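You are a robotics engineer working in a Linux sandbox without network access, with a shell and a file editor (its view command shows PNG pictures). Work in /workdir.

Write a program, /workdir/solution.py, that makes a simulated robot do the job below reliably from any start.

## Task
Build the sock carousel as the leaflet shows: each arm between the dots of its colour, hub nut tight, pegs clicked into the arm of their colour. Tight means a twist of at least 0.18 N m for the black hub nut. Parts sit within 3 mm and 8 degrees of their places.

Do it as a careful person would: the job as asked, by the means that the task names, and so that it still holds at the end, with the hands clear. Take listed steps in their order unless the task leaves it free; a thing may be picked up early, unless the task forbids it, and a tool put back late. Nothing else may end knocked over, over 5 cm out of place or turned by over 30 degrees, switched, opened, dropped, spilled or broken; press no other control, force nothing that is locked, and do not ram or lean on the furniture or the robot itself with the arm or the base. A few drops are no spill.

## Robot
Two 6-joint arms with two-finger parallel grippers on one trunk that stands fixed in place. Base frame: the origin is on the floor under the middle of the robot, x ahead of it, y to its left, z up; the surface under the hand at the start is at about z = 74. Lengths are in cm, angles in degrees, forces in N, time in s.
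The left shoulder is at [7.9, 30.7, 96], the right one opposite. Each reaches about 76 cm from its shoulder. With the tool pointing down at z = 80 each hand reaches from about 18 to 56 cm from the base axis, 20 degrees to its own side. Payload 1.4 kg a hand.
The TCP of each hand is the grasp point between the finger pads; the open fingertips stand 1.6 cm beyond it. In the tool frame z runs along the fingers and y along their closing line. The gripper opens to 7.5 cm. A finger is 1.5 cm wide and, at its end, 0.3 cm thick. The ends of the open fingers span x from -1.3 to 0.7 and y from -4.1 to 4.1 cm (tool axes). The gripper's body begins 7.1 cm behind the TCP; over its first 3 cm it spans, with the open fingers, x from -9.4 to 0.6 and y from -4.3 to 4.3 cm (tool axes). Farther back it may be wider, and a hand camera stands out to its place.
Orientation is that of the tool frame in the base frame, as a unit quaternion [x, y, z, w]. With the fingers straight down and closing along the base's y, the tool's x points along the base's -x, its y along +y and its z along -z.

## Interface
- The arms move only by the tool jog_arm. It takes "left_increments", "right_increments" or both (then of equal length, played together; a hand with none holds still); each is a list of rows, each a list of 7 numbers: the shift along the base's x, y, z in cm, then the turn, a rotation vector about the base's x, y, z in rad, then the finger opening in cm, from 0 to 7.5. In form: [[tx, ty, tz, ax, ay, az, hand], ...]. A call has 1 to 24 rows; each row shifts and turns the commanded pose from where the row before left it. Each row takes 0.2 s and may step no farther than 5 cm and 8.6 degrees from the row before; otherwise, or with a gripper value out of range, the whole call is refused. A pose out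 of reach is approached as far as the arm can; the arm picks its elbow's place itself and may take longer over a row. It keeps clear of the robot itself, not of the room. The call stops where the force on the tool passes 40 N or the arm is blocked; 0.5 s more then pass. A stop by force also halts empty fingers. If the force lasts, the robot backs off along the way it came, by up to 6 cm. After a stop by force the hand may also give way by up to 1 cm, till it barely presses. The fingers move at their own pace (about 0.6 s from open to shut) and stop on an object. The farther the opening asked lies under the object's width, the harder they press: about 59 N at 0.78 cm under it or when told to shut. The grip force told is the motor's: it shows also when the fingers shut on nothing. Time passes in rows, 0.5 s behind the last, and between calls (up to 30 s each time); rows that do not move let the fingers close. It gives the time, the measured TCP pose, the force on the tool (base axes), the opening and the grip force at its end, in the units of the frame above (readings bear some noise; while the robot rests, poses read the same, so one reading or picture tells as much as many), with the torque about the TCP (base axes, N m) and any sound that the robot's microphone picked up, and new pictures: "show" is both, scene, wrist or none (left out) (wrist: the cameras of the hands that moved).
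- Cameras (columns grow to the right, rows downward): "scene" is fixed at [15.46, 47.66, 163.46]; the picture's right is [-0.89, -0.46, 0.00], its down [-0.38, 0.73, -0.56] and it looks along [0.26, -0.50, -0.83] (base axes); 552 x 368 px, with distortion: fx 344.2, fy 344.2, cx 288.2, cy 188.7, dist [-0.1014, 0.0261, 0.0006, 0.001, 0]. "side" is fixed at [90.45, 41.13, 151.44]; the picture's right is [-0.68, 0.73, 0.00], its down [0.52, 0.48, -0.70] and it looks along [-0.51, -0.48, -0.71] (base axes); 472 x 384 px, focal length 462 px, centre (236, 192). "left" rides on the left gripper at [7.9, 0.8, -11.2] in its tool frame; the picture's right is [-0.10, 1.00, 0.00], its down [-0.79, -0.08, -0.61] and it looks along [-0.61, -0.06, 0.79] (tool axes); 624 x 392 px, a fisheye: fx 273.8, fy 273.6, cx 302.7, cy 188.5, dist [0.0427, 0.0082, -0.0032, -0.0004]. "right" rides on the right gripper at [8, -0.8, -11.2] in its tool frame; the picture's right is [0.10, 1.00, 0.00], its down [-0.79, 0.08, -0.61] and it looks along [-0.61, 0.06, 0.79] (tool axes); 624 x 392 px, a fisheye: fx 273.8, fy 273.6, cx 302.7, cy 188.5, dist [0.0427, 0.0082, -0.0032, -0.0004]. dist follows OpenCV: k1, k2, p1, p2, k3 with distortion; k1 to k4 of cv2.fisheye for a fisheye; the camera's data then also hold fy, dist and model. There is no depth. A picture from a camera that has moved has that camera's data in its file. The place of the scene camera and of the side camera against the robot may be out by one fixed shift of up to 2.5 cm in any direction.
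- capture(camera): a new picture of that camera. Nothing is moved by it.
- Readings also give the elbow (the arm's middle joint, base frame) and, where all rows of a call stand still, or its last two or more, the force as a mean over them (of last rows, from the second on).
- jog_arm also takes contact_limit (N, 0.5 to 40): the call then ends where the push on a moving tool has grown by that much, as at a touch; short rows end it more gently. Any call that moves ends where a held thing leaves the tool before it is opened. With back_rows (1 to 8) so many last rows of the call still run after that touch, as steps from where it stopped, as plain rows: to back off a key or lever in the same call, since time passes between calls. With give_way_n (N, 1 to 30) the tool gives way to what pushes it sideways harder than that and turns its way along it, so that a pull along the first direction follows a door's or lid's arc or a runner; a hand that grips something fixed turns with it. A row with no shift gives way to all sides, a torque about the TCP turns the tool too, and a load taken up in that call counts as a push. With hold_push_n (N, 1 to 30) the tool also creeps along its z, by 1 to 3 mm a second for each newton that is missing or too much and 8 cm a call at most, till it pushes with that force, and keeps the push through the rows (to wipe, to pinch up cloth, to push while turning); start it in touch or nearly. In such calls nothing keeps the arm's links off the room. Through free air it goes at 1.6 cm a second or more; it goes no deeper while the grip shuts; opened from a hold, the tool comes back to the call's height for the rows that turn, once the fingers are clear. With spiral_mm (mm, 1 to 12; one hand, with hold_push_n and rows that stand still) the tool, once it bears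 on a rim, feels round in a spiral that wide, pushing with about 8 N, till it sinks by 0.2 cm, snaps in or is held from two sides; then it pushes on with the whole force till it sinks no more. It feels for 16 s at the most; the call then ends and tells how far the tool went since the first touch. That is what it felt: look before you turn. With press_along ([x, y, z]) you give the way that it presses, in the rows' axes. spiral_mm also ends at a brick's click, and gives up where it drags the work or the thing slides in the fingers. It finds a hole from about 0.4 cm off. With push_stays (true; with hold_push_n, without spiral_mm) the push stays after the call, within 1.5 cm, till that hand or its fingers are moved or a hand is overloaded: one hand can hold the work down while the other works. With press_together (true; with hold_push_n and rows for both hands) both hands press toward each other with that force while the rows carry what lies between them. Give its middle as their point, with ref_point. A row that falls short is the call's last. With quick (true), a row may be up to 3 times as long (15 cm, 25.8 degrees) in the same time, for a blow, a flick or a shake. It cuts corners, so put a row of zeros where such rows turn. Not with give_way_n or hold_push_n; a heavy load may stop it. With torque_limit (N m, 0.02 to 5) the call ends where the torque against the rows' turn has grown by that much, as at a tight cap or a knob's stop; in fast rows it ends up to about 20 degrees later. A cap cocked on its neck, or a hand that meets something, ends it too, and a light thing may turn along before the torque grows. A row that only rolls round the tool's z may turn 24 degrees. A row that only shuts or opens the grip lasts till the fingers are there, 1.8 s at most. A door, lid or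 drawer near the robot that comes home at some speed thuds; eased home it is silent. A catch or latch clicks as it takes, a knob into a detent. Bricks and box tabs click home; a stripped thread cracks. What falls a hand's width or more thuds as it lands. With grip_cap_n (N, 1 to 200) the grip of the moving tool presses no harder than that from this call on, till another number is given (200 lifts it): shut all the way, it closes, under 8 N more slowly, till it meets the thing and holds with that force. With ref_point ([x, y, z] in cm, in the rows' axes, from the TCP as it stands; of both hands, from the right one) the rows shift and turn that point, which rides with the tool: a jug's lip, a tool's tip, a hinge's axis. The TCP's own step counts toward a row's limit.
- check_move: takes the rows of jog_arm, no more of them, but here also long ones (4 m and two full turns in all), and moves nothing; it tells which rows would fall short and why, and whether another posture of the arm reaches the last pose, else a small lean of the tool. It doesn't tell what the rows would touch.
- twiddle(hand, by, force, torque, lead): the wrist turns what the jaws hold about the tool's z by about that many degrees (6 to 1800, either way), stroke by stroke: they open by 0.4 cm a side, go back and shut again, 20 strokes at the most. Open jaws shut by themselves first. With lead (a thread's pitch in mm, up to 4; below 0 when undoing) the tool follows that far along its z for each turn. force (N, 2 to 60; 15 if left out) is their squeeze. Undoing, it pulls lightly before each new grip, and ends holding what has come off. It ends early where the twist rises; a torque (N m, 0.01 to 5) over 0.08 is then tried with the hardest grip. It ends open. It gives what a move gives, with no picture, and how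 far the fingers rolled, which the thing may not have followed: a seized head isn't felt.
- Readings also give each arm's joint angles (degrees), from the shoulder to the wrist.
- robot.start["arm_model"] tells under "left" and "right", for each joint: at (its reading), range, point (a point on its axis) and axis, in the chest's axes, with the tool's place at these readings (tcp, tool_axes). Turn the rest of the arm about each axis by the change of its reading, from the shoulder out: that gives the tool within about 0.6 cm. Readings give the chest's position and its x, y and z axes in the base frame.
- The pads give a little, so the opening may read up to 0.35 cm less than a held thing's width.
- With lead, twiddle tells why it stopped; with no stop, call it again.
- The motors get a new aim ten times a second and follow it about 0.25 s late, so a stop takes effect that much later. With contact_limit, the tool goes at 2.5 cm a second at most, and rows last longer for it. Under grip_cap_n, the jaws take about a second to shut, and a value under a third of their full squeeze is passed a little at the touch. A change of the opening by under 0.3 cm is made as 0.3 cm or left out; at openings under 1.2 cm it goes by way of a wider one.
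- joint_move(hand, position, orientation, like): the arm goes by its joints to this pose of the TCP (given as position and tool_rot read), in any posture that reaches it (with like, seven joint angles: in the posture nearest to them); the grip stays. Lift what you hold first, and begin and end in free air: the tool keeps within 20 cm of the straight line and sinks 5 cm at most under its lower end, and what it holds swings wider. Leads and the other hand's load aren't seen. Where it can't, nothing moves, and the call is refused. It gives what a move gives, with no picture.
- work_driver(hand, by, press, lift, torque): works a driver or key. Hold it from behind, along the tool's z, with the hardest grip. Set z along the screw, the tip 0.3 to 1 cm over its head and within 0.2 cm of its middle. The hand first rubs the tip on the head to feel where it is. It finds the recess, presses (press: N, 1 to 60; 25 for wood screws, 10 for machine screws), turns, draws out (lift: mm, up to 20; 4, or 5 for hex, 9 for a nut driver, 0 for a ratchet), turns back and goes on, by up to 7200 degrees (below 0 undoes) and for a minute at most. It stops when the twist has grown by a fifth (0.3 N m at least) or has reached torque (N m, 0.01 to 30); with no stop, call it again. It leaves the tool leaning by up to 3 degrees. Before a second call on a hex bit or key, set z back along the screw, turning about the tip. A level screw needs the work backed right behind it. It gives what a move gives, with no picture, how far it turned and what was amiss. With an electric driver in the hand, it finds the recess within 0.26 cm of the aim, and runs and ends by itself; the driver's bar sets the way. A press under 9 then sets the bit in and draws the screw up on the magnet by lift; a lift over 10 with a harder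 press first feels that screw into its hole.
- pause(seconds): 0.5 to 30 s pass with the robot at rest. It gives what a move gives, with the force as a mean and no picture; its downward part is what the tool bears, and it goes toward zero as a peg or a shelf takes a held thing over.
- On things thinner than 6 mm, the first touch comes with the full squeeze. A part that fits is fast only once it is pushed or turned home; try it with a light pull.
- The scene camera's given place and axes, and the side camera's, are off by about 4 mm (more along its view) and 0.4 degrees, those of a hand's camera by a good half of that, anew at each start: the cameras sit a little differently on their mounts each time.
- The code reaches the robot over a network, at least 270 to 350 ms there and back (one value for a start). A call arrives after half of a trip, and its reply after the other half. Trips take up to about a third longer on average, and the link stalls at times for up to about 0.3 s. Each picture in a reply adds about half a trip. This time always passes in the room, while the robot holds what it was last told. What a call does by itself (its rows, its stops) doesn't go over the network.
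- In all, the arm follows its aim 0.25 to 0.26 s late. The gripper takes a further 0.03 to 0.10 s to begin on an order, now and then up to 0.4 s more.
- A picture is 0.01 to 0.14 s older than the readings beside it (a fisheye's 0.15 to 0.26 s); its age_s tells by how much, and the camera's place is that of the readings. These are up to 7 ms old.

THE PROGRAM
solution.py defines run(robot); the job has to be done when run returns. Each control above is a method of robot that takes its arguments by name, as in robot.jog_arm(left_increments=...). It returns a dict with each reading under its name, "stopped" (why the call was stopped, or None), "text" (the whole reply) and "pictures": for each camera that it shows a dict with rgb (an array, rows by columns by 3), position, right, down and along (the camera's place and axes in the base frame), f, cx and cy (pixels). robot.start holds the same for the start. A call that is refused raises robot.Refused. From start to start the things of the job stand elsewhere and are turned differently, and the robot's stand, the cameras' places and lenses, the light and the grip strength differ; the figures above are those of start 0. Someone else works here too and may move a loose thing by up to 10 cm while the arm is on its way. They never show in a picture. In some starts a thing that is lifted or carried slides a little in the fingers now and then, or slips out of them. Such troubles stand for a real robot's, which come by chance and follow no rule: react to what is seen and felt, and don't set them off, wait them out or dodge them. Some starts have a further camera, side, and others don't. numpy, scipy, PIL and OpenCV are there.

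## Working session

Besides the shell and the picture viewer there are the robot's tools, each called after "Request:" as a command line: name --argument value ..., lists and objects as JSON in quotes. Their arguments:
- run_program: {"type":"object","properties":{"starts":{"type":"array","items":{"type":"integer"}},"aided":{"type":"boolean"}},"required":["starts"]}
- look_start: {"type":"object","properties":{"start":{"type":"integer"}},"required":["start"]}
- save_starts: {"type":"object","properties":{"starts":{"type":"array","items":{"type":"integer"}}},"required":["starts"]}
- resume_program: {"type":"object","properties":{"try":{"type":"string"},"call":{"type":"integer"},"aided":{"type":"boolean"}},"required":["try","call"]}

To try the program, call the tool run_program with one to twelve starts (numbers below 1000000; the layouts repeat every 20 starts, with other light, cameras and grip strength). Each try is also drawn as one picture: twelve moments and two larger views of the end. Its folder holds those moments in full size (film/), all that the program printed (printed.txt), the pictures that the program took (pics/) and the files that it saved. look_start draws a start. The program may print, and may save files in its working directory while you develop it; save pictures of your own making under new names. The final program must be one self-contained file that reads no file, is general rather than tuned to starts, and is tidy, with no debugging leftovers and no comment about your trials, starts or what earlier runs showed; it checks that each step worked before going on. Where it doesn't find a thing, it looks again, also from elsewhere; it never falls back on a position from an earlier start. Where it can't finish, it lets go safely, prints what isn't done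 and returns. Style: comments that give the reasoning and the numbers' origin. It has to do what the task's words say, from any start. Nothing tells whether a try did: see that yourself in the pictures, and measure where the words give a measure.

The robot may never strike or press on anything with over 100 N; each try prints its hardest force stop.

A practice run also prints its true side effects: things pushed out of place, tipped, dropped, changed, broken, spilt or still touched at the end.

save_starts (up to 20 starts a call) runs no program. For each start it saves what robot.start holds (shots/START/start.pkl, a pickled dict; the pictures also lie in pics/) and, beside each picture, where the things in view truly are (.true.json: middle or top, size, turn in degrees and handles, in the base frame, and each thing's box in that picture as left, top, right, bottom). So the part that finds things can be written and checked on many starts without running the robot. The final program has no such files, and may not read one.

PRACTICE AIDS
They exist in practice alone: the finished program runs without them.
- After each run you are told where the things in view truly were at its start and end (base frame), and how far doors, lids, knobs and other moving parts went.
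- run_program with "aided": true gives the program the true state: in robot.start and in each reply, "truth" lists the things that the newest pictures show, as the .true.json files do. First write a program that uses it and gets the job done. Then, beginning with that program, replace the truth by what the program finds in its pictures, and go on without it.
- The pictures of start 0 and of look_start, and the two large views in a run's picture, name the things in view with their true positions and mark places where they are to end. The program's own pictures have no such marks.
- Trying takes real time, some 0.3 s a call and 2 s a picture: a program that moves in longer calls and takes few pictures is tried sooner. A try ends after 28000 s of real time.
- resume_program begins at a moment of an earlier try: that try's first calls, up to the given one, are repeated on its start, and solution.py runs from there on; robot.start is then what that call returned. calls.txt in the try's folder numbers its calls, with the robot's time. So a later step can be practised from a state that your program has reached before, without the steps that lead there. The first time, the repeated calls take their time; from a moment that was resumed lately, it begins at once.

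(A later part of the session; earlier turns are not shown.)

```bash
cd /workdir/dev && wc -l src/*.py && cat src/p1.py src/p2.py
```

```text
  154 src/p1.py
  226 src/p2.py
  265 src/p3.py
  160 src/p4.py
  227 src/p5.py
  200 src/p6.py
  329 src/p7.py
 1561 total
"""Builds the sock carousel: six arms, the hub nut, six inner pegs, six outer pegs.

The arms' readings are off by centimetres while the parts fit within a millimetre or
two, so every fine move is steered by the camera of the working hand. A model of the
kit is fitted to the edges in each picture, which tells where the hand, the wheel and
the held part lie against one another.

Lengths are in cm and angles in degrees. A frame is a 4 x 4 matrix. Sizes of the kit
and of the gripper are measured from pictures.
"""
import itertools
import math

import cv2
import numpy as np
from scipy.optimize import linear_sum_assignment
from scipy.spatial.transform import Rotation


class Trouble(Exception):
    """A step did not work out."""


class Lost(Trouble):
    """A hand's picture does not fit the model."""

    def __init__(self, hand):
        super().__init__(f"the {hand}'s picture does not fit the model")
        self.hand = hand


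# ------------------------------------------------------------------------- frames

UP = np.array([0.0, 0.0, 1.0])
DOWN = np.diag([-1.0, 1.0, -1.0, 1.0])  # the tool pointing down, closing along y


def turn(axis, angle):
    """The frame turned about x (0), y (1) or z (2)."""
    cos, sin = math.cos(math.radians(angle)), math.sin(math.radians(angle))
    i, j = (axis + 1) % 3, (axis + 2) % 3
    frame = np.eye(4)
    frame[i, i], frame[i, j], frame[j, i], frame[j, j] = cos, -sin, sin, cos
    return frame


def at(x=0.0, y=0.0, z=0.0, yaw=0.0):
    frame = turn(2, yaw)
    frame[:3, 3] = x, y, z
    return frame


def pointing(yaw, lean):
    """The tool pointing down, its fingers leaning forward in the direction yaw."""
    return turn(2, yaw) @ turn(1, -lean) @ DOWN


def inverse(frame):
    return np.linalg.inv(frame)


def carry(frame, points):
    return np.asarray(points, float) @ frame[:3, :3].T + frame[:3, 3]


def screw(twist):
    """The frame for a shift and a rotation vector."""
    frame = at(*twist[:3])
    frame[:3, :3] = Rotation.from_rotvec(twist[3:], degrees=True).as_matrix()
    return frame


def gap(start, end):
    """The shift and the rotation vector that take one frame to another."""
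    rotation = Rotation.from_matrix(end[:3, :3] @ start[:3, :3].T)
    return np.r_[end[:3, 3] - start[:3, 3], rotation.as_rotvec(degrees=True)]


def nudged(frame, twist):
    """A frame shifted, and turned about its own origin, in the outer axes."""
    moved = screw(twist) @ at(*-frame[:3, 3]) @ frame
    return at(*frame[:3, 3]) @ moved


def heading(frame):
    return math.degrees(math.atan2(frame[1, 0], frame[0, 0]))


def wrapped(angle):
    return (angle + 180) % 360 - 180


def spokes(angles):
    """Level unit vectors at these angles."""
    angles = np.radians(angles)
    return np.stack([np.cos(angles), np.sin(angles), 0 * angles], -1)


# --------------------------------------------------------------------- kinematics

# The joints from robot.start["arm_model"]: pan, shoulder, elbow, and the wrist's pitch,
# side and roll. Each has its offset from the one before, its axis and its zero.
CHAIN = [((0, 0, 0), 2, 0), ((2, 0, 0), 1, 0), ((0, 0, 26.4), 1, -90),
         ((24.5, 0, 6), 1, -90), ((0, 0, -7.4), 0, 0), ((0, 0, 0), 2, 0)]
WRIST_TO_TOOL = DOWN @ at(4.4, 0, 16.63)
UPPER_ARM, FOREARM = 26.4, math.hypot(24.5, 6)
STRAIGHT = math.degrees(math.atan2(6, 24.5))  # the elbow's angle at full stretch
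# The joints' ranges, less room for the friction and push offsets.
LOWEST = np.array([-100, -60, 30, -82, -80, -108])
HIGHEST = np.array([100, 110, 162, 82, 80, 108])


def joint_frames(joints):
    frames = [np.eye(4)]
    for (offset, axis, zero), angle in zip(CHAIN, joints):
        frames.append(frames[-1] @ at(*offset) @ turn(axis, angle + zero))
    return frames[1:]


def tool_at(joints):
    """The tool's frame, seen from the arm's root."""
    return joint_frames(joints)[-1] @ WRIST_TO_TOOL


def joints_for(tool):
    """The elbow-up joint angles for a tool frame, or None if it is too far."""
    wrist = tool @ inverse(WRIST_TO_TOOL)
    pan = math.degrees(math.atan2(wrist[1, 3], wrist[0, 3]))
    wrist = turn(2, -pan) @ wrist
    pitch = math.atan2(wrist[0, 2], wrist[2, 2])
    side = -math.asin(max(-1.0, min(1.0, wrist[1, 2])))
    roll = math.atan2(wrist[1, 0], wrist[1, 1])
    out = wrist[0, 3] - 2 + 7.4 * math.sin(pitch)
    up = wrist[2, 3] + 7.4 * math.cos(pitch)
    span = math.hypot(out, up)
    if not 5 < span < UPPER_ARM + FOREARM:
        return None
    rise = math.acos((span ** 2 + UPPER_ARM ** 2 - FOREARM ** 2) / (2 * span * UPPER_ARM))
    bend = math.acos((span ** 2 - UPPER_ARM ** 2 - FOREARM ** 2) / (2 * UPPER_ARM * FOREARM))
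    shoulder = math.degrees(math.atan2(out, up) - rise)
    elbow = math.degrees(bend) + STRAIGHT
    return np.array([pan, shoulder, elbow, math.degrees(pitch) - shoulder - elbow + 180,
                     math.degrees(side), math.degrees(roll)])


def jacobian(joints):
    """The tool's shift (cm) and turn (degrees) for a degree of each joint."""
    frames = joint_frames(joints)
    tool = (frames[-1] @ WRIST_TO_TOOL)[:3, 3]
    axes = np.array([frame[:3, link[1]] for frame, link in zip(frames, CHAIN)])
    levers = tool - np.array([frame[:3, 3] for frame in frames])
    return np.vstack([np.radians(np.cross(axes, levers)).T, axes.T])


# ------------------------------------------------------------------------ the kit

MAT = 74.88  # the height of the board's mat, on which everything lies
# Each colour's hue, and how far from it a hue still counts as that colour.
HUES = {"red": (0, 14), "orange": (25, 11), "yellow": (50, 12), "green": (125, 40),
        "blue": (215, 25), "purple": (275, 30), "wood": (34, 14)}
TINTS = [*HUES, "white", "dark"]
LOOKALIKES = [{"wood", "orange"}, {"wood", "yellow"}]
# Where each colour's pair of dots lies round the wheel.
BEARINGS = {"green": 90, "yellow": 30, "orange": -30, "red": -90, "purple": -150, "blue": 150}

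RIM_TOP, PIN_TOP, STUD_TOP = 0.81, 1.82, 4.3  # over the mat
RIM_PIN, HUB_PIN = 13.2, 2.6  # from the wheel's middle
ARM_HEIGHT, COLLAR_TOP, HOLE, SOCKET = 1.2, 1.5, 5.3, 2.5
NUT_HEIGHT, PITCH = 2.0, 0.2
NUT_START, NUT_SEAT = 3.21, RIM_TOP + ARM_HEIGHT  # its underside, over the mat
TIGHT = 0.42  # N m: the 0.18 asked for, and room for the error of the motors' reading
PEG_FOOT = 0.5  # a latched peg's foot, over the underside of its arm
RACKS = list(itertools.product((5.0, 11.0), (-25.7, 25.7)))  # on the board
RACK_PITCH, RACKED_FOOT = 5.2, 0.22


class Shape:
    """Edges to look for in pictures, and boxes that hide things or can be hit.

    An edge point has a place, a tangent, the normals of its two faces, a tint and a
    flag. It shows as an outline where just one of the faces looks at the camera.
    """

    def __init__(self):
        self.edges = np.zeros((0, 14))
        self.boxes, self.halves, self.screens = np.zeros((0, 4, 4)), np.zeros((0, 3)), []

    def add(self, points, tangent, first, second, tint, mark=False):
        columns = np.broadcast_arrays(points, tangent, first, second)
        labels = np.tile([TINTS.index(tint), mark], (len(points), 1))
        self.edges = np.vstack([self.edges, np.hstack([*columns, labels])])

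    def line(self, start, end, first, second, tint, step, mark=False):
        length = np.linalg.norm(end - start)
        count = max(round(length / step), 1)
        tangent = (end - start) / length
        along = 0.1 + (np.arange(count) + 0.5) / count * (length - 0.2)  # not at corners
        self.add(start + np.outer(along, tangent), tangent, first, second, tint, mark)

    def circle(self, middle, radius, count, tint, face=UP, facing=1, mark=False):
        """The edge of a level disc, or of a hole (facing -1); a mark always shows."""
        out = spokes((np.arange(count) + 0.5) * 360 / count)
        self.add(middle + radius * out, np.cross(UP, out), face, facing * out, tint, mark)

    def prism(self, corners, rise, tint, step):
        """A convex polygon, counterclockwise about rise, swept along rise."""
        corners, rise = np.array(corners, float), np.array(rise, float)
        axis = rise / np.linalg.norm(rise)
        following = np.roll(corners, -1, 0)
        sides = np.cross(following - corners, axis)
        sides /= np.linalg.norm(sides, axis=1)[:, None]
        for i, (start, end) in enumerate(zip(corners, following)):
            self.line(start, end, -axis, sides[i], tint, step)
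            self.line(start + rise, end + rise, axis, sides[i], tint, step)
            self.line(start, start + rise, sides[i - 1], sides[i], tint, step)

    def box(self, foot, length, width, height, screen=False):
        """A box that stands on the frame foot. A screen hides its own shape's edges too."""
        self.screens.append(screen)
        self.boxes = np.concatenate([self.boxes, [foot @ at(z=height / 2)]])
        self.halves = np.vstack([self.halves, np.array([length, width, height]) / 2])


def rectangle(length, width):
    return np.array([[1, 1, 0], [-1, 1, 0], [-1, -1, 0], [1, -1, 0]]) * [length / 2, width / 2, 0]


def board_shape():
    shape = Shape()
    corners = rectangle(29.25, 77.3)
    for start, end, out in zip(corners, np.roll(corners, -1, 0), spokes([90, 180, 270, 0])):
        shape.line(start, end, UP, out, "dark", 1.5, mark=True)
    shape.box(at(z=-5), 200, 200, 5)
    return shape


def rack_shape():
    shape = Shape()
    shape.prism(rectangle(2.38, 13.55), 1.2 * UP, "wood", 1.0)
    shape.box(at(), 2.4, 13.6, 1.2)
    return shape


def wheel_shape():
    shape = Shape()
    shape.circle(RIM_TOP * UP, 14.18, 144, "white")
    shape.circle(RIM_TOP * UP, 12.41, 120, "white", facing=-1)
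    shape.circle(0.76 * UP, 3.58, 36, "white")
    for bearing, side in itertools.product((60, 180, 300), (90, -90)):
        along, out = spokes([bearing, bearing + side])
        start = 0.58 * out + 0.47 * UP
        shape.line(start + 4.2 * along, start + 11.5 * along, UP, out, "white", 0.7)
    for colour, bearing in BEARINGS.items():
        for side in (1.62, -1.62):
            dot = carry(turn(2, bearing), [RIM_PIN, side, RIM_TOP])
            shape.circle(dot, 0.58, 8, colour, mark=True)
        for radius in (HUB_PIN, RIM_PIN):
            shape.box(turn(2, bearing) @ at(radius), 0.5, 0.5, PIN_TOP)
    for bearing in range(0, 360, 30):
        shape.box(turn(2, bearing) @ at(13.3), 1.8, 7.2, RIM_TOP)
    shape.box(at(), 6.4, 6.4, RIM_TOP)
    shape.box(at(), 1.0, 1.0, STUD_TOP)
    return shape


def arm_shape(colour, open_holes=True):
    """Its origin is the middle of its underside. Its pin holes are dark till pins fill them."""
    shape = Shape()
    shape.prism(rectangle(12.2, 1.38), ARM_HEIGHT * UP, colour, 0.4)
    x, z = shape.edges[:, 0], shape.edges[:, 2]
    by_collar = (np.abs(np.abs(x) - SOCKET) < 1.1) & (z > 1)  # collars break the outline
    shape.edges = shape.edges[~by_collar]
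    shape.box(at(), 12.2, 1.4, ARM_HEIGHT)
    for end in (1, -1):
        shape.box(at(end * SOCKET), 1.2, 1.2, COLLAR_TOP)
        if open_holes:
            shape.circle([end * HOLE, 0, ARM_HEIGHT], 0.36, 10, "dark", mark=True)
    return shape


def peg_shape(colour):
    """Its origin is the tip of its foot; its flat faces look along y. From its narrow
    side, its top and the round tip are all that tells how it sits in the fingers."""
    def outline(half, width, step):
        corners = [(-x, -width / 2, z) for x, z in half] + [(x, -width / 2, z) for x, z in half[::-1]]
        piece = Shape()
        piece.prism(corners, (0, width, 0), colour, step)
        return piece.edges

    legs = [(0.98, 1.6), (0.6, 6.4), (0.3, 7.2)]
    tip = [(0.05, 0.0), (0.13, 0.035), (0.2, 0.09), (0.24, 0.15)]
    faces, spine = outline(legs, 1.14, 0.3), outline(tip + legs, 0.4, 0.1)
    shape = Shape()
    shape.edges = np.vstack([faces[(faces[:, 4] == 0) & (faces[:, 2] > 1.65)], spine[spine[:, 4] != 0]])
    shape.box(at(z=1.65), 1.7, 1.1, 5.55)
    shape.box(at(z=0.9), 1.1, 1.1, 0.75)
    shape.box(at(), 0.5, 0.5, 0.9)
    return shape


def nut_shape():
    """A knob on a flange. Its origin is the middle of its underside. Glare can make its
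    faces as light as the mat, so the bore gets a good share of the points."""
    shape = Shape()
    shape.circle(NUT_HEIGHT * UP, 0.61, 24, "dark", mark=True)
    shape.circle(NUT_HEIGHT * UP, 1.66, 20, "dark")
    shape.circle(0.4 * UP, 2.8, 28, "dark")
    shape.circle(0 * UP, 2.8, 28, "dark", face=-UP)
    for yaw in (0, 45):
        shape.box(at(yaw=yaw), 4.4, 4.4, 0.4)
        shape.box(at(yaw=yaw), 2.9, 2.9, NUT_HEIGHT, screen=True)
    return shape


def slack(shift=(0, 0, 0), tilt=(0, 0, 0), pivot=(0, 0, 0)):
    """How far a body is likely to lie from its anchor: shifts, and turns about a pivot."""
    spread = np.diag([*shift, *tilt]).astype(float)
    spread[:3, 3:] = np.radians(np.cross(pivot, spread[3:, 3:])).T
    return spread


FIXED = slack()
LOOSE = slack((0.3, 0.3, 0), (0, 0, 2))  # may have been brushed since it was last seen
ROUGH = slack((0.7, 0.7, 0), (0, 0, 6))  # just found by a search on a coarse grid
RACKED = slack((0.03, 0.03, 0), (0.4, 0.4, 1))  # a peg standing untouched in its rack
UPRIGHT = slack((0.04, 0.04, 0), (1.5, 1.5, 4))  # a peg that was set into a hole
PINNED = slack((0.07, 0.07, 0), (0, 0, 0.7))  # an arm has a millimetre's play on its pins
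WANDER = slack((1, 1, 1), (2, 2, 2))  # a hand, from where it is believed to be
THREADED = slack((0.04, 0.04, 0.15))  # the nut on the stud


class Body:
    """A thing in the scene. It lies near an anchor that is fixed to its parent."""

    def __init__(self, kind, tint, shape):
        self.kind, self.tint, self.shape = kind, tint, shape
        self.put(at(), FIXED)

    def __str__(self):
        return f"{self.tint} {self.kind}" if self.tint in BEARINGS else self.kind

    def put(self, anchor, spread, parent=None):
        self.anchor, self.spread, self.parent = anchor, spread, parent
        self.offset = np.zeros(6)  # from the anchor, in units of the spread

    def local(self):
        return self.anchor @ screw(self.spread @ self.offset)

    def frame(self):
        return self.parent.frame() @ self.local() if self.parent else self.local()

    def lineage(self):
        return [self] + (self.parent.lineage() if self.parent else [])


class Boxes:
    """The boxes of some bodies, as they lie now."""

    def __init__(self, bodies):
        frames = np.concatenate([body.frame() @ body.shape.boxes for body in bodies])
        self.middles, self.axes = frames[:, :3, 3], frames[:, :3, :3]
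        self.halves = np.vstack([body.shape.halves for body in bodies])
        self.screens = np.concatenate([body.shape.screens for body in bodies])
        self.owners = np.repeat(range(len(bodies)), [len(body.shape.boxes) for body in bodies])

    def distance(self, points):
        """From each point to the nearest box."""
        inside = (points[None] - self.middles[:, None]) @ self.axes
        beyond = np.maximum(np.abs(inside) - self.halves[:, None], 0)
        return np.sqrt((beyond ** 2).sum(-1).min(0))

    def hits(self, eye, rays, margin):
        """How far along each unit ray it enters each box; infinite where it misses."""
        start = (eye - self.middles)[:, None] @ self.axes
        slope = rays @ self.axes + 1e-9
        width = (self.halves[:, None] + margin) / np.abs(slope)
        enter, leave = (-start / slope - width).max(-1), (-start / slope + width).min(-1)
        return np.where((enter < leave) & (enter > 0), enter, np.inf).T
```

```bash
cd /workdir/dev && cat src/p3.py
```

```text
# ------------------------------------------------------------------------- vision

# Convex pieces of a shut finger and of the gripper's body, in the tool frame.
FINGER_END = [(0.75, 0, 1.75), (0.75, 0.3, 1.75), (-1, 0, 1.75), (-1, 0.3, 1.75),
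              (0.7, 0.8, -1), (-4.6, 0, -4.1)]
FINGER_ROOT = [(0.75, 0, 1.75), (0.7, 0.8, -1), (0.7, 2.5, -4.8), (0.9, 2.5, -6.6),
               (0.9, 0, -6.6), (-4.6, 0, -4.1), (-4.6, 2.5, -4.8), (-6, 0, -6.6), (-6, 2.5, -6.6)]
PALM = list(itertools.product((0.7, -9), (-5, -2.5, 0, 2.5, 5), (-6.1, -13)))
SHADED = 6.3  # from this height up, a held peg is black in the gripper's shadow
EDGE_ERROR = 0.6  # px; generous, since neighbouring edge points err alike


def sample(image, pixels):
    pixels = pixels.astype(np.float32)
    return cv2.remap(image, pixels[..., 0], pixels[..., 1], cv2.INTER_LINEAR,
                     borderMode=cv2.BORDER_REPLICATE)


class Outline:
    """The edge points of some bodies that a view should show."""

    def __init__(self, view, bodies, scene):
        eye = view.frame()[:3, 3]
        self.owner = np.repeat(range(len(bodies)), [len(body.shape.edges) for body in bodies])
        edges = np.vstack([body.shape.edges for body in bodies])
        self.local, self.tint = edges[:, :3], edges[:, 12].astype(int)
        frames = np.array([body.frame() for body in bodies])[self.owner]
        turned = edges[:, :12].reshape(-1, 4, 3) @ frames[:, :3, :3].transpose(0, 2, 1)
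        self.points, tangent = turned[:, 0] + frames[:, :3, 3], turned[:, 1]
        first, second = turned[:, 2], turned[:, 3]
        self.pixels = view.project(self.points)
        across = (view.project(self.points + 0.01 * tangent) - self.pixels)[:, ::-1] * [1, -1]
        out = np.where(edges[:, 13:] > 0, second, first + second)
        out = view.project(self.points + 0.01 * out) - self.pixels
        self.normals = across / np.linalg.norm(across, axis=1)[:, None]
        self.normals *= np.sign((out * across).sum(1))[:, None]

        sight = eye - self.points
        outline = (first * sight).sum(1) * (second * sight).sum(1) < 0
        near = np.linalg.norm(sight, axis=1) < 48  # farther off, a part is under 8 px wide
        mark = edges[:, 13] > 0
        # A held arm's far hole and a held peg's top show in the narrow gap between the fingers.
        held = np.array([body is view.hand.held for body in bodies])[self.owner]
        self.tint[held & (self.local[:, 2] > SHADED)] = TINTS.index("dark")
        margin = np.where(held & (mark | (np.abs(self.normals[:, 1]) > 0.9)), 1, 5)
        self.keep((outline | mark) & near & view.shows(self.pixels, margin))
        self.keep(self.unhidden(eye, bodies, scene))

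    def keep(self, chosen):
        for name in ("owner", "local", "tint", "points", "pixels", "normals"):
            setattr(self, name, getattr(self, name)[chosen])

    def unhidden(self, eye, bodies, scene):
        """Which points have nothing before them, and nothing of their tint behind."""
        boxes = Boxes(scene)
        depth = np.linalg.norm(self.points - eye, axis=1)[:, None]
        hits = boxes.hits(eye, (self.points - eye) / depth, 0.15)
        other = np.array([[a is not b for b in scene] for a in bodies])
        alike = np.array([[b.tint == tint or {b.tint, tint} in LOOKALIKES for b in scene]
                          for tint in TINTS])
        before = (hits < depth - 0.45) & (boxes.middles[:, 2] > MAT)
        behind = np.isfinite(hits) & alike[self.tint][:, boxes.owners]
        foreign = other[self.owner][:, boxes.owners]
        return ~((before | behind) & foreign | (hits < depth - 1.5) & boxes.screens).any(1)


class View:
    """A picture by a hand's camera. The hand's frame is one of the things fitted."""

    def __init__(self, picture, hand):
        self.hand = hand
        self.focal = np.array([picture["f"], picture["fy"]])
        self.centre = np.array([picture["cx"], picture["cy"]])
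        self.distortion = picture["dist"]
        rgb = np.asarray(picture["rgb"], np.float32) / 255
        self.size = np.array(rgb.shape[1::-1])
        self.light = rgb ** 2.2  # blur mixes light, not pixel values
        self.free = self.free_pixels()
        self.maps = self.tint_maps(rgb)
        self.expected, self.confirmed = {}, {}

    def frame(self):
        return self.hand.frame() @ self.hand.mount

    def project(self, points):
        x, y, z = np.moveaxis(carry(inverse(self.frame()), points), -1, 0)
        radius = np.hypot(x, y) + 1e-9
        angle = np.arctan2(radius, z)
        bent = angle * np.polyval([*self.distortion[::-1], 1], np.minimum(angle, 1.5) ** 2)
        return np.stack([x, y], -1) * (bent / radius)[..., None] * self.focal + self.centre

    def free_pixels(self):
        """How far each pixel is from the gripper and from the lens's dark corners."""
        free = np.zeros(self.size[::-1], np.uint8)
        cv2.circle(free, self.centre.round().astype(int), 290, 1, -1)
        free[[0, -1]] = 0
        pieces = [PALM] + [(np.array(piece) + [0, self.hand.width / 2, 0]) * [1, side, 1]
                           for piece in (FINGER_END, FINGER_ROOT) for side in (1, -1)]
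        for piece in pieces:
            pixels = self.project(carry(self.hand.frame(), piece)).round().astype(np.int32)
            cv2.fillConvexPoly(free, cv2.convexHull(pixels), 0)
        return cv2.distanceTransform(free, cv2.DIST_L2, 5)

    def shows(self, pixels, margin=5):
        spot = np.clip(pixels.round(), 0, self.size - 1).astype(int)
        return self.free[spot[..., 1], spot[..., 0]] > margin

    def tint_maps(self, rgb):
        """For each tint, a map that steps down by about 1 where a thing of that tint ends."""
        # Mat, table and wheel are grey and fill most of the view, which gives the cast.
        usable = rgb[(self.free > 5) & (rgb.max(-1) < 0.96)][::7] + 0.01
        rgb = rgb / np.median(usable / usable.mean(1, keepdims=True), 0)
        hue, saturation, _ = cv2.split(cv2.cvtColor(rgb, cv2.COLOR_RGB2HSV))
        vivid = np.clip((saturation - 0.1) / 0.25, 0, 1)  # glare leaves tops as pale as 0.25
        maps = [vivid * np.clip(1.5 - np.abs(wrapped(hue - middle)) / width, 0, 1)
                for middle, width in HUES.values()]
        return np.array(maps + [np.log(rgb.min(-1) + 0.04), -1.5 * np.log(rgb.mean(-1) + 0.04)])

    def tinted(self, tints, pixels, maps=None):
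        """Each row of pixels, looked up in the map of its tint."""
        maps = self.maps if maps is None else maps
        pixels = np.clip(pixels, 0, self.size - 1)
        pixels[..., 1] += np.asarray(tints)[:, None] * self.size[1]
        return sample(maps.reshape(-1, self.size[0]), pixels)

    def find_edges(self, outline, reaches):
        """How far out along its normal each point's edge lies, and whether there is one."""
        def along(offsets):
            return outline.pixels[:, None] + offsets[..., None] * outline.normals[:, None]

        offsets = np.arange(-reaches.max() - 2, reaches.max() + 2.1, 0.5)
        profile = self.tinted(outline.tint, along(offsets))
        steps = (profile[:, :-8] + profile[:, 1:-7] - profile[:, 7:-1] - profile[:, 8:]) / 2
        offsets = offsets[4:-4]
        far = np.abs(offsets) / reaches[:, None]
        steps = np.where(far <= 1, np.minimum(steps, 0.6) + 0.2 * steps, 0)
        best = np.argmax(steps * (1 - 0.3 * far ** 2), 1)
        found, offset = steps[np.arange(len(best)), best] > 0.33, offsets[best]
        # The share of the inner colour across the blur places the edge within a pixel.
        window = np.linspace(-2.5, 2.5, 11)
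        for _ in range(2):
            profile = sample(self.light, along(offset[:, None] + window))
            profile = profile - profile[:, -1:]
            share = (profile * profile[:, :1]).sum(-1)
            share /= share[:, :1] + 1e-9
            offset = offset + np.clip(share.sum(1) / 2 - 2.75, -1.5, 1.5)
        return offset, found

    def best_move(self, bodies, scene, moves, weights):
        """That one of the moves (frames) which best takes the bodies onto their edges."""
        outline = Outline(self, bodies, scene)
        outline.keep(slice(None, None, 1 + len(outline.points) // 150))
        if not len(outline.points):
            return at()
        moved = outline.points @ moves[:, :3, :3].transpose(0, 2, 1) + moves[:, None, :3, 3]
        pixels = self.project(moved.transpose(1, 0, 2))
        blurred = np.array([cv2.GaussianBlur(layer, None, 2) for layer in self.maps])
        inner, outer = (self.tinted(outline.tint, pixels + side * outline.normals[:, None], blurred)
                        for side in (-3, 3))
        score = (np.clip(inner - outer, 0, 0.7) * self.shows(pixels, 1)).sum(0)
        return moves[np.argmax(score * weights)]

    def align(self, bodies, scene):
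        """Shift the hand sideways to where the outlines best meet the picture."""
        shifts = np.array(list(itertools.product(np.arange(-2.4, 2.5, 0.3), repeat=2)))
        move = self.best_move(bodies, scene, np.array([at(*shift) for shift in shifts]),
                              1 - 0.02 * (shifts ** 2).sum(1))
        self.hand.put(inverse(move) @ self.hand.frame(), self.hand.spread)

    def fit(self, bodies, scene, reaches=(10, 6, 3, 2), steady=()):
        """Move the hand and the bodies, each within its slack, onto the picture's edges.
        These are sought within each of the reaches in turn; those of steady just nearby."""
        for reach in reaches:
            outline = Outline(self, bodies, scene)
            for i, body in enumerate(bodies):
                self.expected[body], self.confirmed[body] = (outline.owner == i).sum(), 0
            if not len(outline.points):
                return
            limits = np.array([min(reach, 3) if body in steady else reach for body in bodies])
            offset, found = self.find_edges(outline, limits[outline.owner])
            outline.pixels = outline.pixels + offset[:, None] * outline.normals
            outline.keep(found)
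            for _ in range(3):
                misses = self.improve(outline, bodies, reach / 5)
            for owner in outline.owner[np.abs(misses) < 1]:
                self.confirmed[bodies[owner]] += 1

    def improve(self, outline, bodies, softness):
        """One Gauss-Newton step; edges that miss by over softness count little."""
        movable = list(dict.fromkeys(link for body in [self.hand, *bodies]
                                     for link in body.lineage() if link.spread.any()))
        frames = np.array([body.frame() for body in bodies])[outline.owner]
        points = (frames[:, :3, :3] @ outline.local[..., None])[..., 0] + frames[:, :3, 3]
        probes = self.project(points[:, None] + 0.01 * np.eye(4)[:, 1:])
        probes = ((probes - outline.pixels[:, None]) * outline.normals[:, None]).sum(-1)
        misses, slope = probes[:, 0], (probes[:, 1:] - probes[:, :1]) / 0.01
        columns = []
        for link in movable:
            frame = link.frame()
            moment = np.radians(np.cross(points - frame[:3, 3], slope))
            effect = np.hstack([slope @ frame[:3, :3], moment @ frame[:3, :3]]) @ link.spread
            # The camera rides on the hand, so the hand's move shifts all but what it holds.
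            rides = np.array([link in body.lineage() for body in bodies], float)
            columns.append(effect * (rides[outline.owner, None] - (link is self.hand)))
        matrix = np.hstack(columns)
        weighted = matrix.T / (1 + (misses / softness) ** 2) / max(EDGE_ERROR, softness) ** 2
        offsets = np.concatenate([link.offset for link in movable])
        offsets -= np.linalg.solve(weighted @ matrix + np.eye(len(offsets)),
                                   weighted @ misses + offsets)
        for link, offset in zip(movable, offsets.reshape(-1, 6)):
            link.offset = offset
        return misses

    def count(self, *bodies):
        """How many edge points of these bodies the last fit looked for."""
        return sum(self.expected.get(body, 0) for body in bodies)

    def support(self, *bodies):
        """The share of them that it found."""
        return sum(self.confirmed.get(body, 0) for body in bodies) / max(self.count(*bodies), 1)

    def search(self, probes, height, yaws, cell, area, hidden=None):
        """Slide a pattern over a level plane; gives its best frame and score.

        probes lists (tint, points, weight): the score sums weight times the mean of the
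        tint's map at the points. area is a frame with half a length and width about it.
        """
        middle, half_x, half_y = area
        radius = math.ceil(max(np.linalg.norm(p, axis=1).max() for _, p, _ in probes) / cell)
        xs, ys = (np.arange(-half - radius * cell, half + radius * cell, cell)
                  for half in (half_x, half_y))
        grid = np.stack(np.meshgrid(xs, ys, height, indexing="ij"), -1)[:, :, 0]
        pixels = self.project(carry(middle, grid))
        seen = self.shows(pixels)
        if hidden is not None:
            seen &= sample(hidden, pixels) == 0
        layers = {}
        for tint in {tint for tint, _, _ in probes}:
            layer = sample(self.maps[TINTS.index(tint)], pixels)
            layers[tint] = np.where(seen, layer, np.median(layer))
        best = at(), -np.inf
        for yaw in yaws:
            score = 0
            for tint, points, weight in probes:
                kernel = np.zeros((2 * radius + 1,) * 2, np.float32)
                cells = (carry(turn(2, yaw), points) / cell).round().astype(int) + radius
                np.add.at(kernel, (cells[:, 0], cells[:, 1]), weight / len(points))
                score = score + cv2.filter2D(layers[tint], -1, kernel)
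            score = score[radius:-radius, radius:-radius]
            i, j = np.unravel_index(np.argmax(score), score.shape)
            if score[i, j] > best[1]:
                best = middle @ at(xs[i + radius], ys[j + radius], 0, yaw), score[i, j]
        return best


def ring(radius):
    return radius * spokes(np.arange(0, 360, 5))


def border(length, width):
    corners = rectangle(length, width)
    return np.vstack([np.linspace(a, b, math.ceil(np.linalg.norm(b - a) / 0.3), endpoint=False)
                      for a, b in zip(corners, np.roll(corners, -1, 0))])
```

```bash
cd /workdir/dev && cat src/p4.py
```

```text
class Kit:
    """The model of the board, the wheel and the parts, and the searches that fill it."""

    def __init__(self):
        self.wheel = Body("wheel", "white", wheel_shape())
        self.board = Body("board", "mat", board_shape())
        self.racks = [Body("rack", "wood", rack_shape()) for _ in RACKS]
        for rack, (x, y) in zip(self.racks, RACKS):
            rack.put(at(x, y), slack((0.05, 0.05, 0), (0, 0, 0.3)), self.board)
        self.arms = {colour: Body("arm", colour, arm_shape(colour)) for colour in BEARINGS}
        self.pegs = [Body("peg", colour, peg_shape(colour)) for colour in 2 * list(BEARINGS)]
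        self.nut = Body("nut", "dark", nut_shape())
        self.known = []  # the bodies whose places are known

    def learn(self, *bodies):
        self.known += [body for body in bodies if body not in self.known]

    def forget(self, body):
        self.known = [other for other in self.known if other is not body]

    def on_board(self, margin=8.0):
        """The area to search for a part: the board and the table just round it."""
        return self.board.frame(), 14.6 + margin, 38.7 + margin

    def keep_fit(self, view):
        """What lies loose and was seen well is next expected where it lies now."""
        for body in self.known:
            if body.parent is None and body.spread.any():
                if view.support(body) > 0.3 and view.confirmed[body] > len(body.shape.edges) / 12:
                    body.put(body.local(), LOOSE)
                body.offset = np.zeros(6)

    def find_base(self, view):
        """Find the wheel and the board afresh, and the hand with them. The board as first
        seen fixes the frame for both hands."""
        hand, wheel, board = view.hand, self.wheel, self.board
        before = [body.frame() for body in (hand, wheel, board)]
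        found = self.find_wheel(view) and self.find_board(view)
        if found and board in self.known:
            shift = before[2] @ inverse(board.frame())
            before = [shift @ body.frame() for body in (hand, wheel, board)]
        elif found:
            before = [body.frame() for body in (hand, wheel, board)]
            self.learn(wheel, board, *self.racks)
        for body, frame, spread in zip((hand, wheel, board), before, (WANDER, LOOSE, FIXED)):
            body.put(frame, spread)
        return found

    def find_wheel(self, view):
        wheel, hand = self.wheel, view.hand
        rim = [("white", ring(13.3), 1), ("white", ring(11.2), -0.5), ("white", ring(15.4), -0.5)]
        dots = [(colour, carry(turn(2, bearing), np.vstack([ring(0.5) + [RIM_PIN, side, 0]
                                                            for side in (1.62, -1.62)])), 1)
                for colour, bearing in BEARINGS.items()]
        scene = [wheel] + [body for body in self.known if body.lineage()[-1] in (wheel, hand)]
        # The hand's true tilt is up to 6 degrees off its reading, which warps the rim.
        believed, guesses = hand.frame(), []
        for twist in itertools.product([0], [0], (-2, 0, 2), (-4, 0, 4), (-4, 0, 4), [0]):
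            hand.put(nudged(believed, twist), FIXED)
            guesses.append((*view.search(rim, RIM_TOP, [0], 0.5, (at(45, 0, MAT), 20, 28)),
                            hand.frame()))
        for found, _, guess in sorted(guesses, key=lambda entry: -entry[1])[:4]:
            hand.put(guess, FIXED)
            found, _ = view.search(dots, RIM_TOP, range(0, 360, 4), 0.4, (found, 1.3, 1.3))
            wheel.put(found, FIXED)
            hand.put(guess, slack((2, 2, 2), (5, 5, 5)))
            view.fit([wheel], scene, (16, 12, 8, 5, 3, 2))
            if view.count(wheel) > 80 and view.support(wheel) > 0.65:
                return True
        return False

    def find_board(self, view):
        """The mat is dark on a light table. Its racks are on the side away from the robot."""
        mat = [("dark", border(27.6, 75.6), 1), ("dark", border(31.2, 79.2), -1)]
        middle = at(*self.wheel.frame()[:3, 3])
        found, _ = view.search(mat, 0, range(-90, 90, 3), 0.6, (middle, 11, 11))
        self.board.put(found, ROUGH)
        bodies = [self.wheel, self.board, *self.racks]
        view.fit(bodies, bodies + [body for body in self.known if body.parent])
        return view.support(self.board) > 0.5

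    def read_racks(self, view, side):
        """Each side's two racks hold one peg of each colour; match colours to holes."""
        pegs = self.pegs[:6] if side < 0 else self.pegs[6:]
        holes = [(rack, at(0, y, RACKED_FOOT)) for rack in self.racks
                 if rack.anchor[1, 3] * side > 0 for y in (-RACK_PITCH, 0, RACK_PITCH)]
        axis = np.outer(np.linspace(2.5, 6.8, 12), UP)
        shares = []
        for rack, hole in holes:
            pixels = view.project(carry(rack.frame() @ hole, axis))
            shares.append([(sample(view.maps[TINTS.index(peg.tint)], pixels[None])
                            * view.shows(pixels)).mean() for peg in pegs])
        for i, j in zip(*linear_sum_assignment(shares, maximize=True)):
            if shares[i][j] > 0.6 and pegs[j] not in self.known:
                pegs[j].put(holes[i][1], RACKED, holes[i][0])
                self.learn(pegs[j])

    def covered(self, view, tints):
        """The pixels that show known parts of these tints."""
        mask = np.zeros(view.size[::-1], np.uint8)
        signs = np.array(list(itertools.product((1, -1), repeat=3)))
        for body in self.known:
            if body.tint in tints:
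                for box, half in zip(body.frame() @ body.shape.boxes, body.shape.halves):
                    pixels = view.project(carry(box, signs * (half + 0.3)))
                    cv2.fillConvexPoly(mask, cv2.convexHull(pixels.round().astype(np.int32)), 1)
        return mask

    def try_place(self, view, part, frame, spread=ROUGH):
        """Take a place that a search gave only if the part's outline fits there."""
        hand = view.hand
        hand_spread = hand.spread
        hand.put(hand.frame(), FIXED)
        part.put(frame, spread)
        view.fit([part], self.known + [part], (6, 4, 3, 2))
        hand.put(hand.frame(), hand_spread)
        part.put(part.frame(), LOOSE)
        if view.expected[part] >= 12 and view.support(part) > (0.4 if part is self.nut else 0.55):
            self.learn(part)
        return part in self.known

    def find_in_hand(self, view):
        """A held part can slide down, or swing between the pads. Either is believed only
        if clearly more of its outline then fits, for its distance hardly shows."""
        hand, part = view.hand, view.hand.held
        pads, shares = hand.frame() @ at(z=1), np.linspace(-1, 1, 31)
        for moves in ([at(z=1.5 * share) for share in shares],
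                      [pads @ turn(1, 22 * share) @ inverse(pads) for share in shares]):
            local, before = part.local(), view.confirmed[part]
            move = view.best_move([part], self.known, np.array(moves), 1 - 0.3 * np.abs(shares))
            part.put(inverse(hand.frame()) @ move @ part.frame(), part.spread, hand)
            view.fit([part], self.known, (3, 2))
            if view.confirmed[part] < 1.05 * before + 2:
                part.put(local, part.spread, hand)
                view.fit([part], self.known, (2,))

    def find_arm(self, view, arm):
        bar = [(arm.tint, border(11.4, 0.6), 1), (arm.tint, border(13.8, 3.4), -1)]
        hidden = self.covered(view, (arm.tint, "wood"))
        found, score = view.search(bar, 0.8, range(0, 180, 5), 0.3, self.on_board(), hidden)
        return score > 0.45 and self.try_place(view, arm, found)

    def find_parts(self, view):
        """Search a fitted view for all parts whose places are not known."""
        for side in (1, -1):
            self.read_racks(view, side)
        for arm in self.arms.values():
            if arm not in self.known:
                self.find_arm(view, arm)
        if self.nut not in self.known:
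            self.find_nut(view)

    def find_nut(self, view):
        """Its body hardly stands out from the mat, but its bore is the blackest spot."""
        bore = [("dark", ring(0.25), 1), ("dark", ring(1.1), -0.6), ("dark", ring(3.8), -0.4)]
        bore += [(tint, ring(0.9), -6) for tint in BEARINGS]  # not a hole in a coloured part
        found, score = view.search(bore, NUT_HEIGHT, [0], 0.15, self.on_board(4))
        return score > 1.05 and self.try_place(view, self.nut, found)
```

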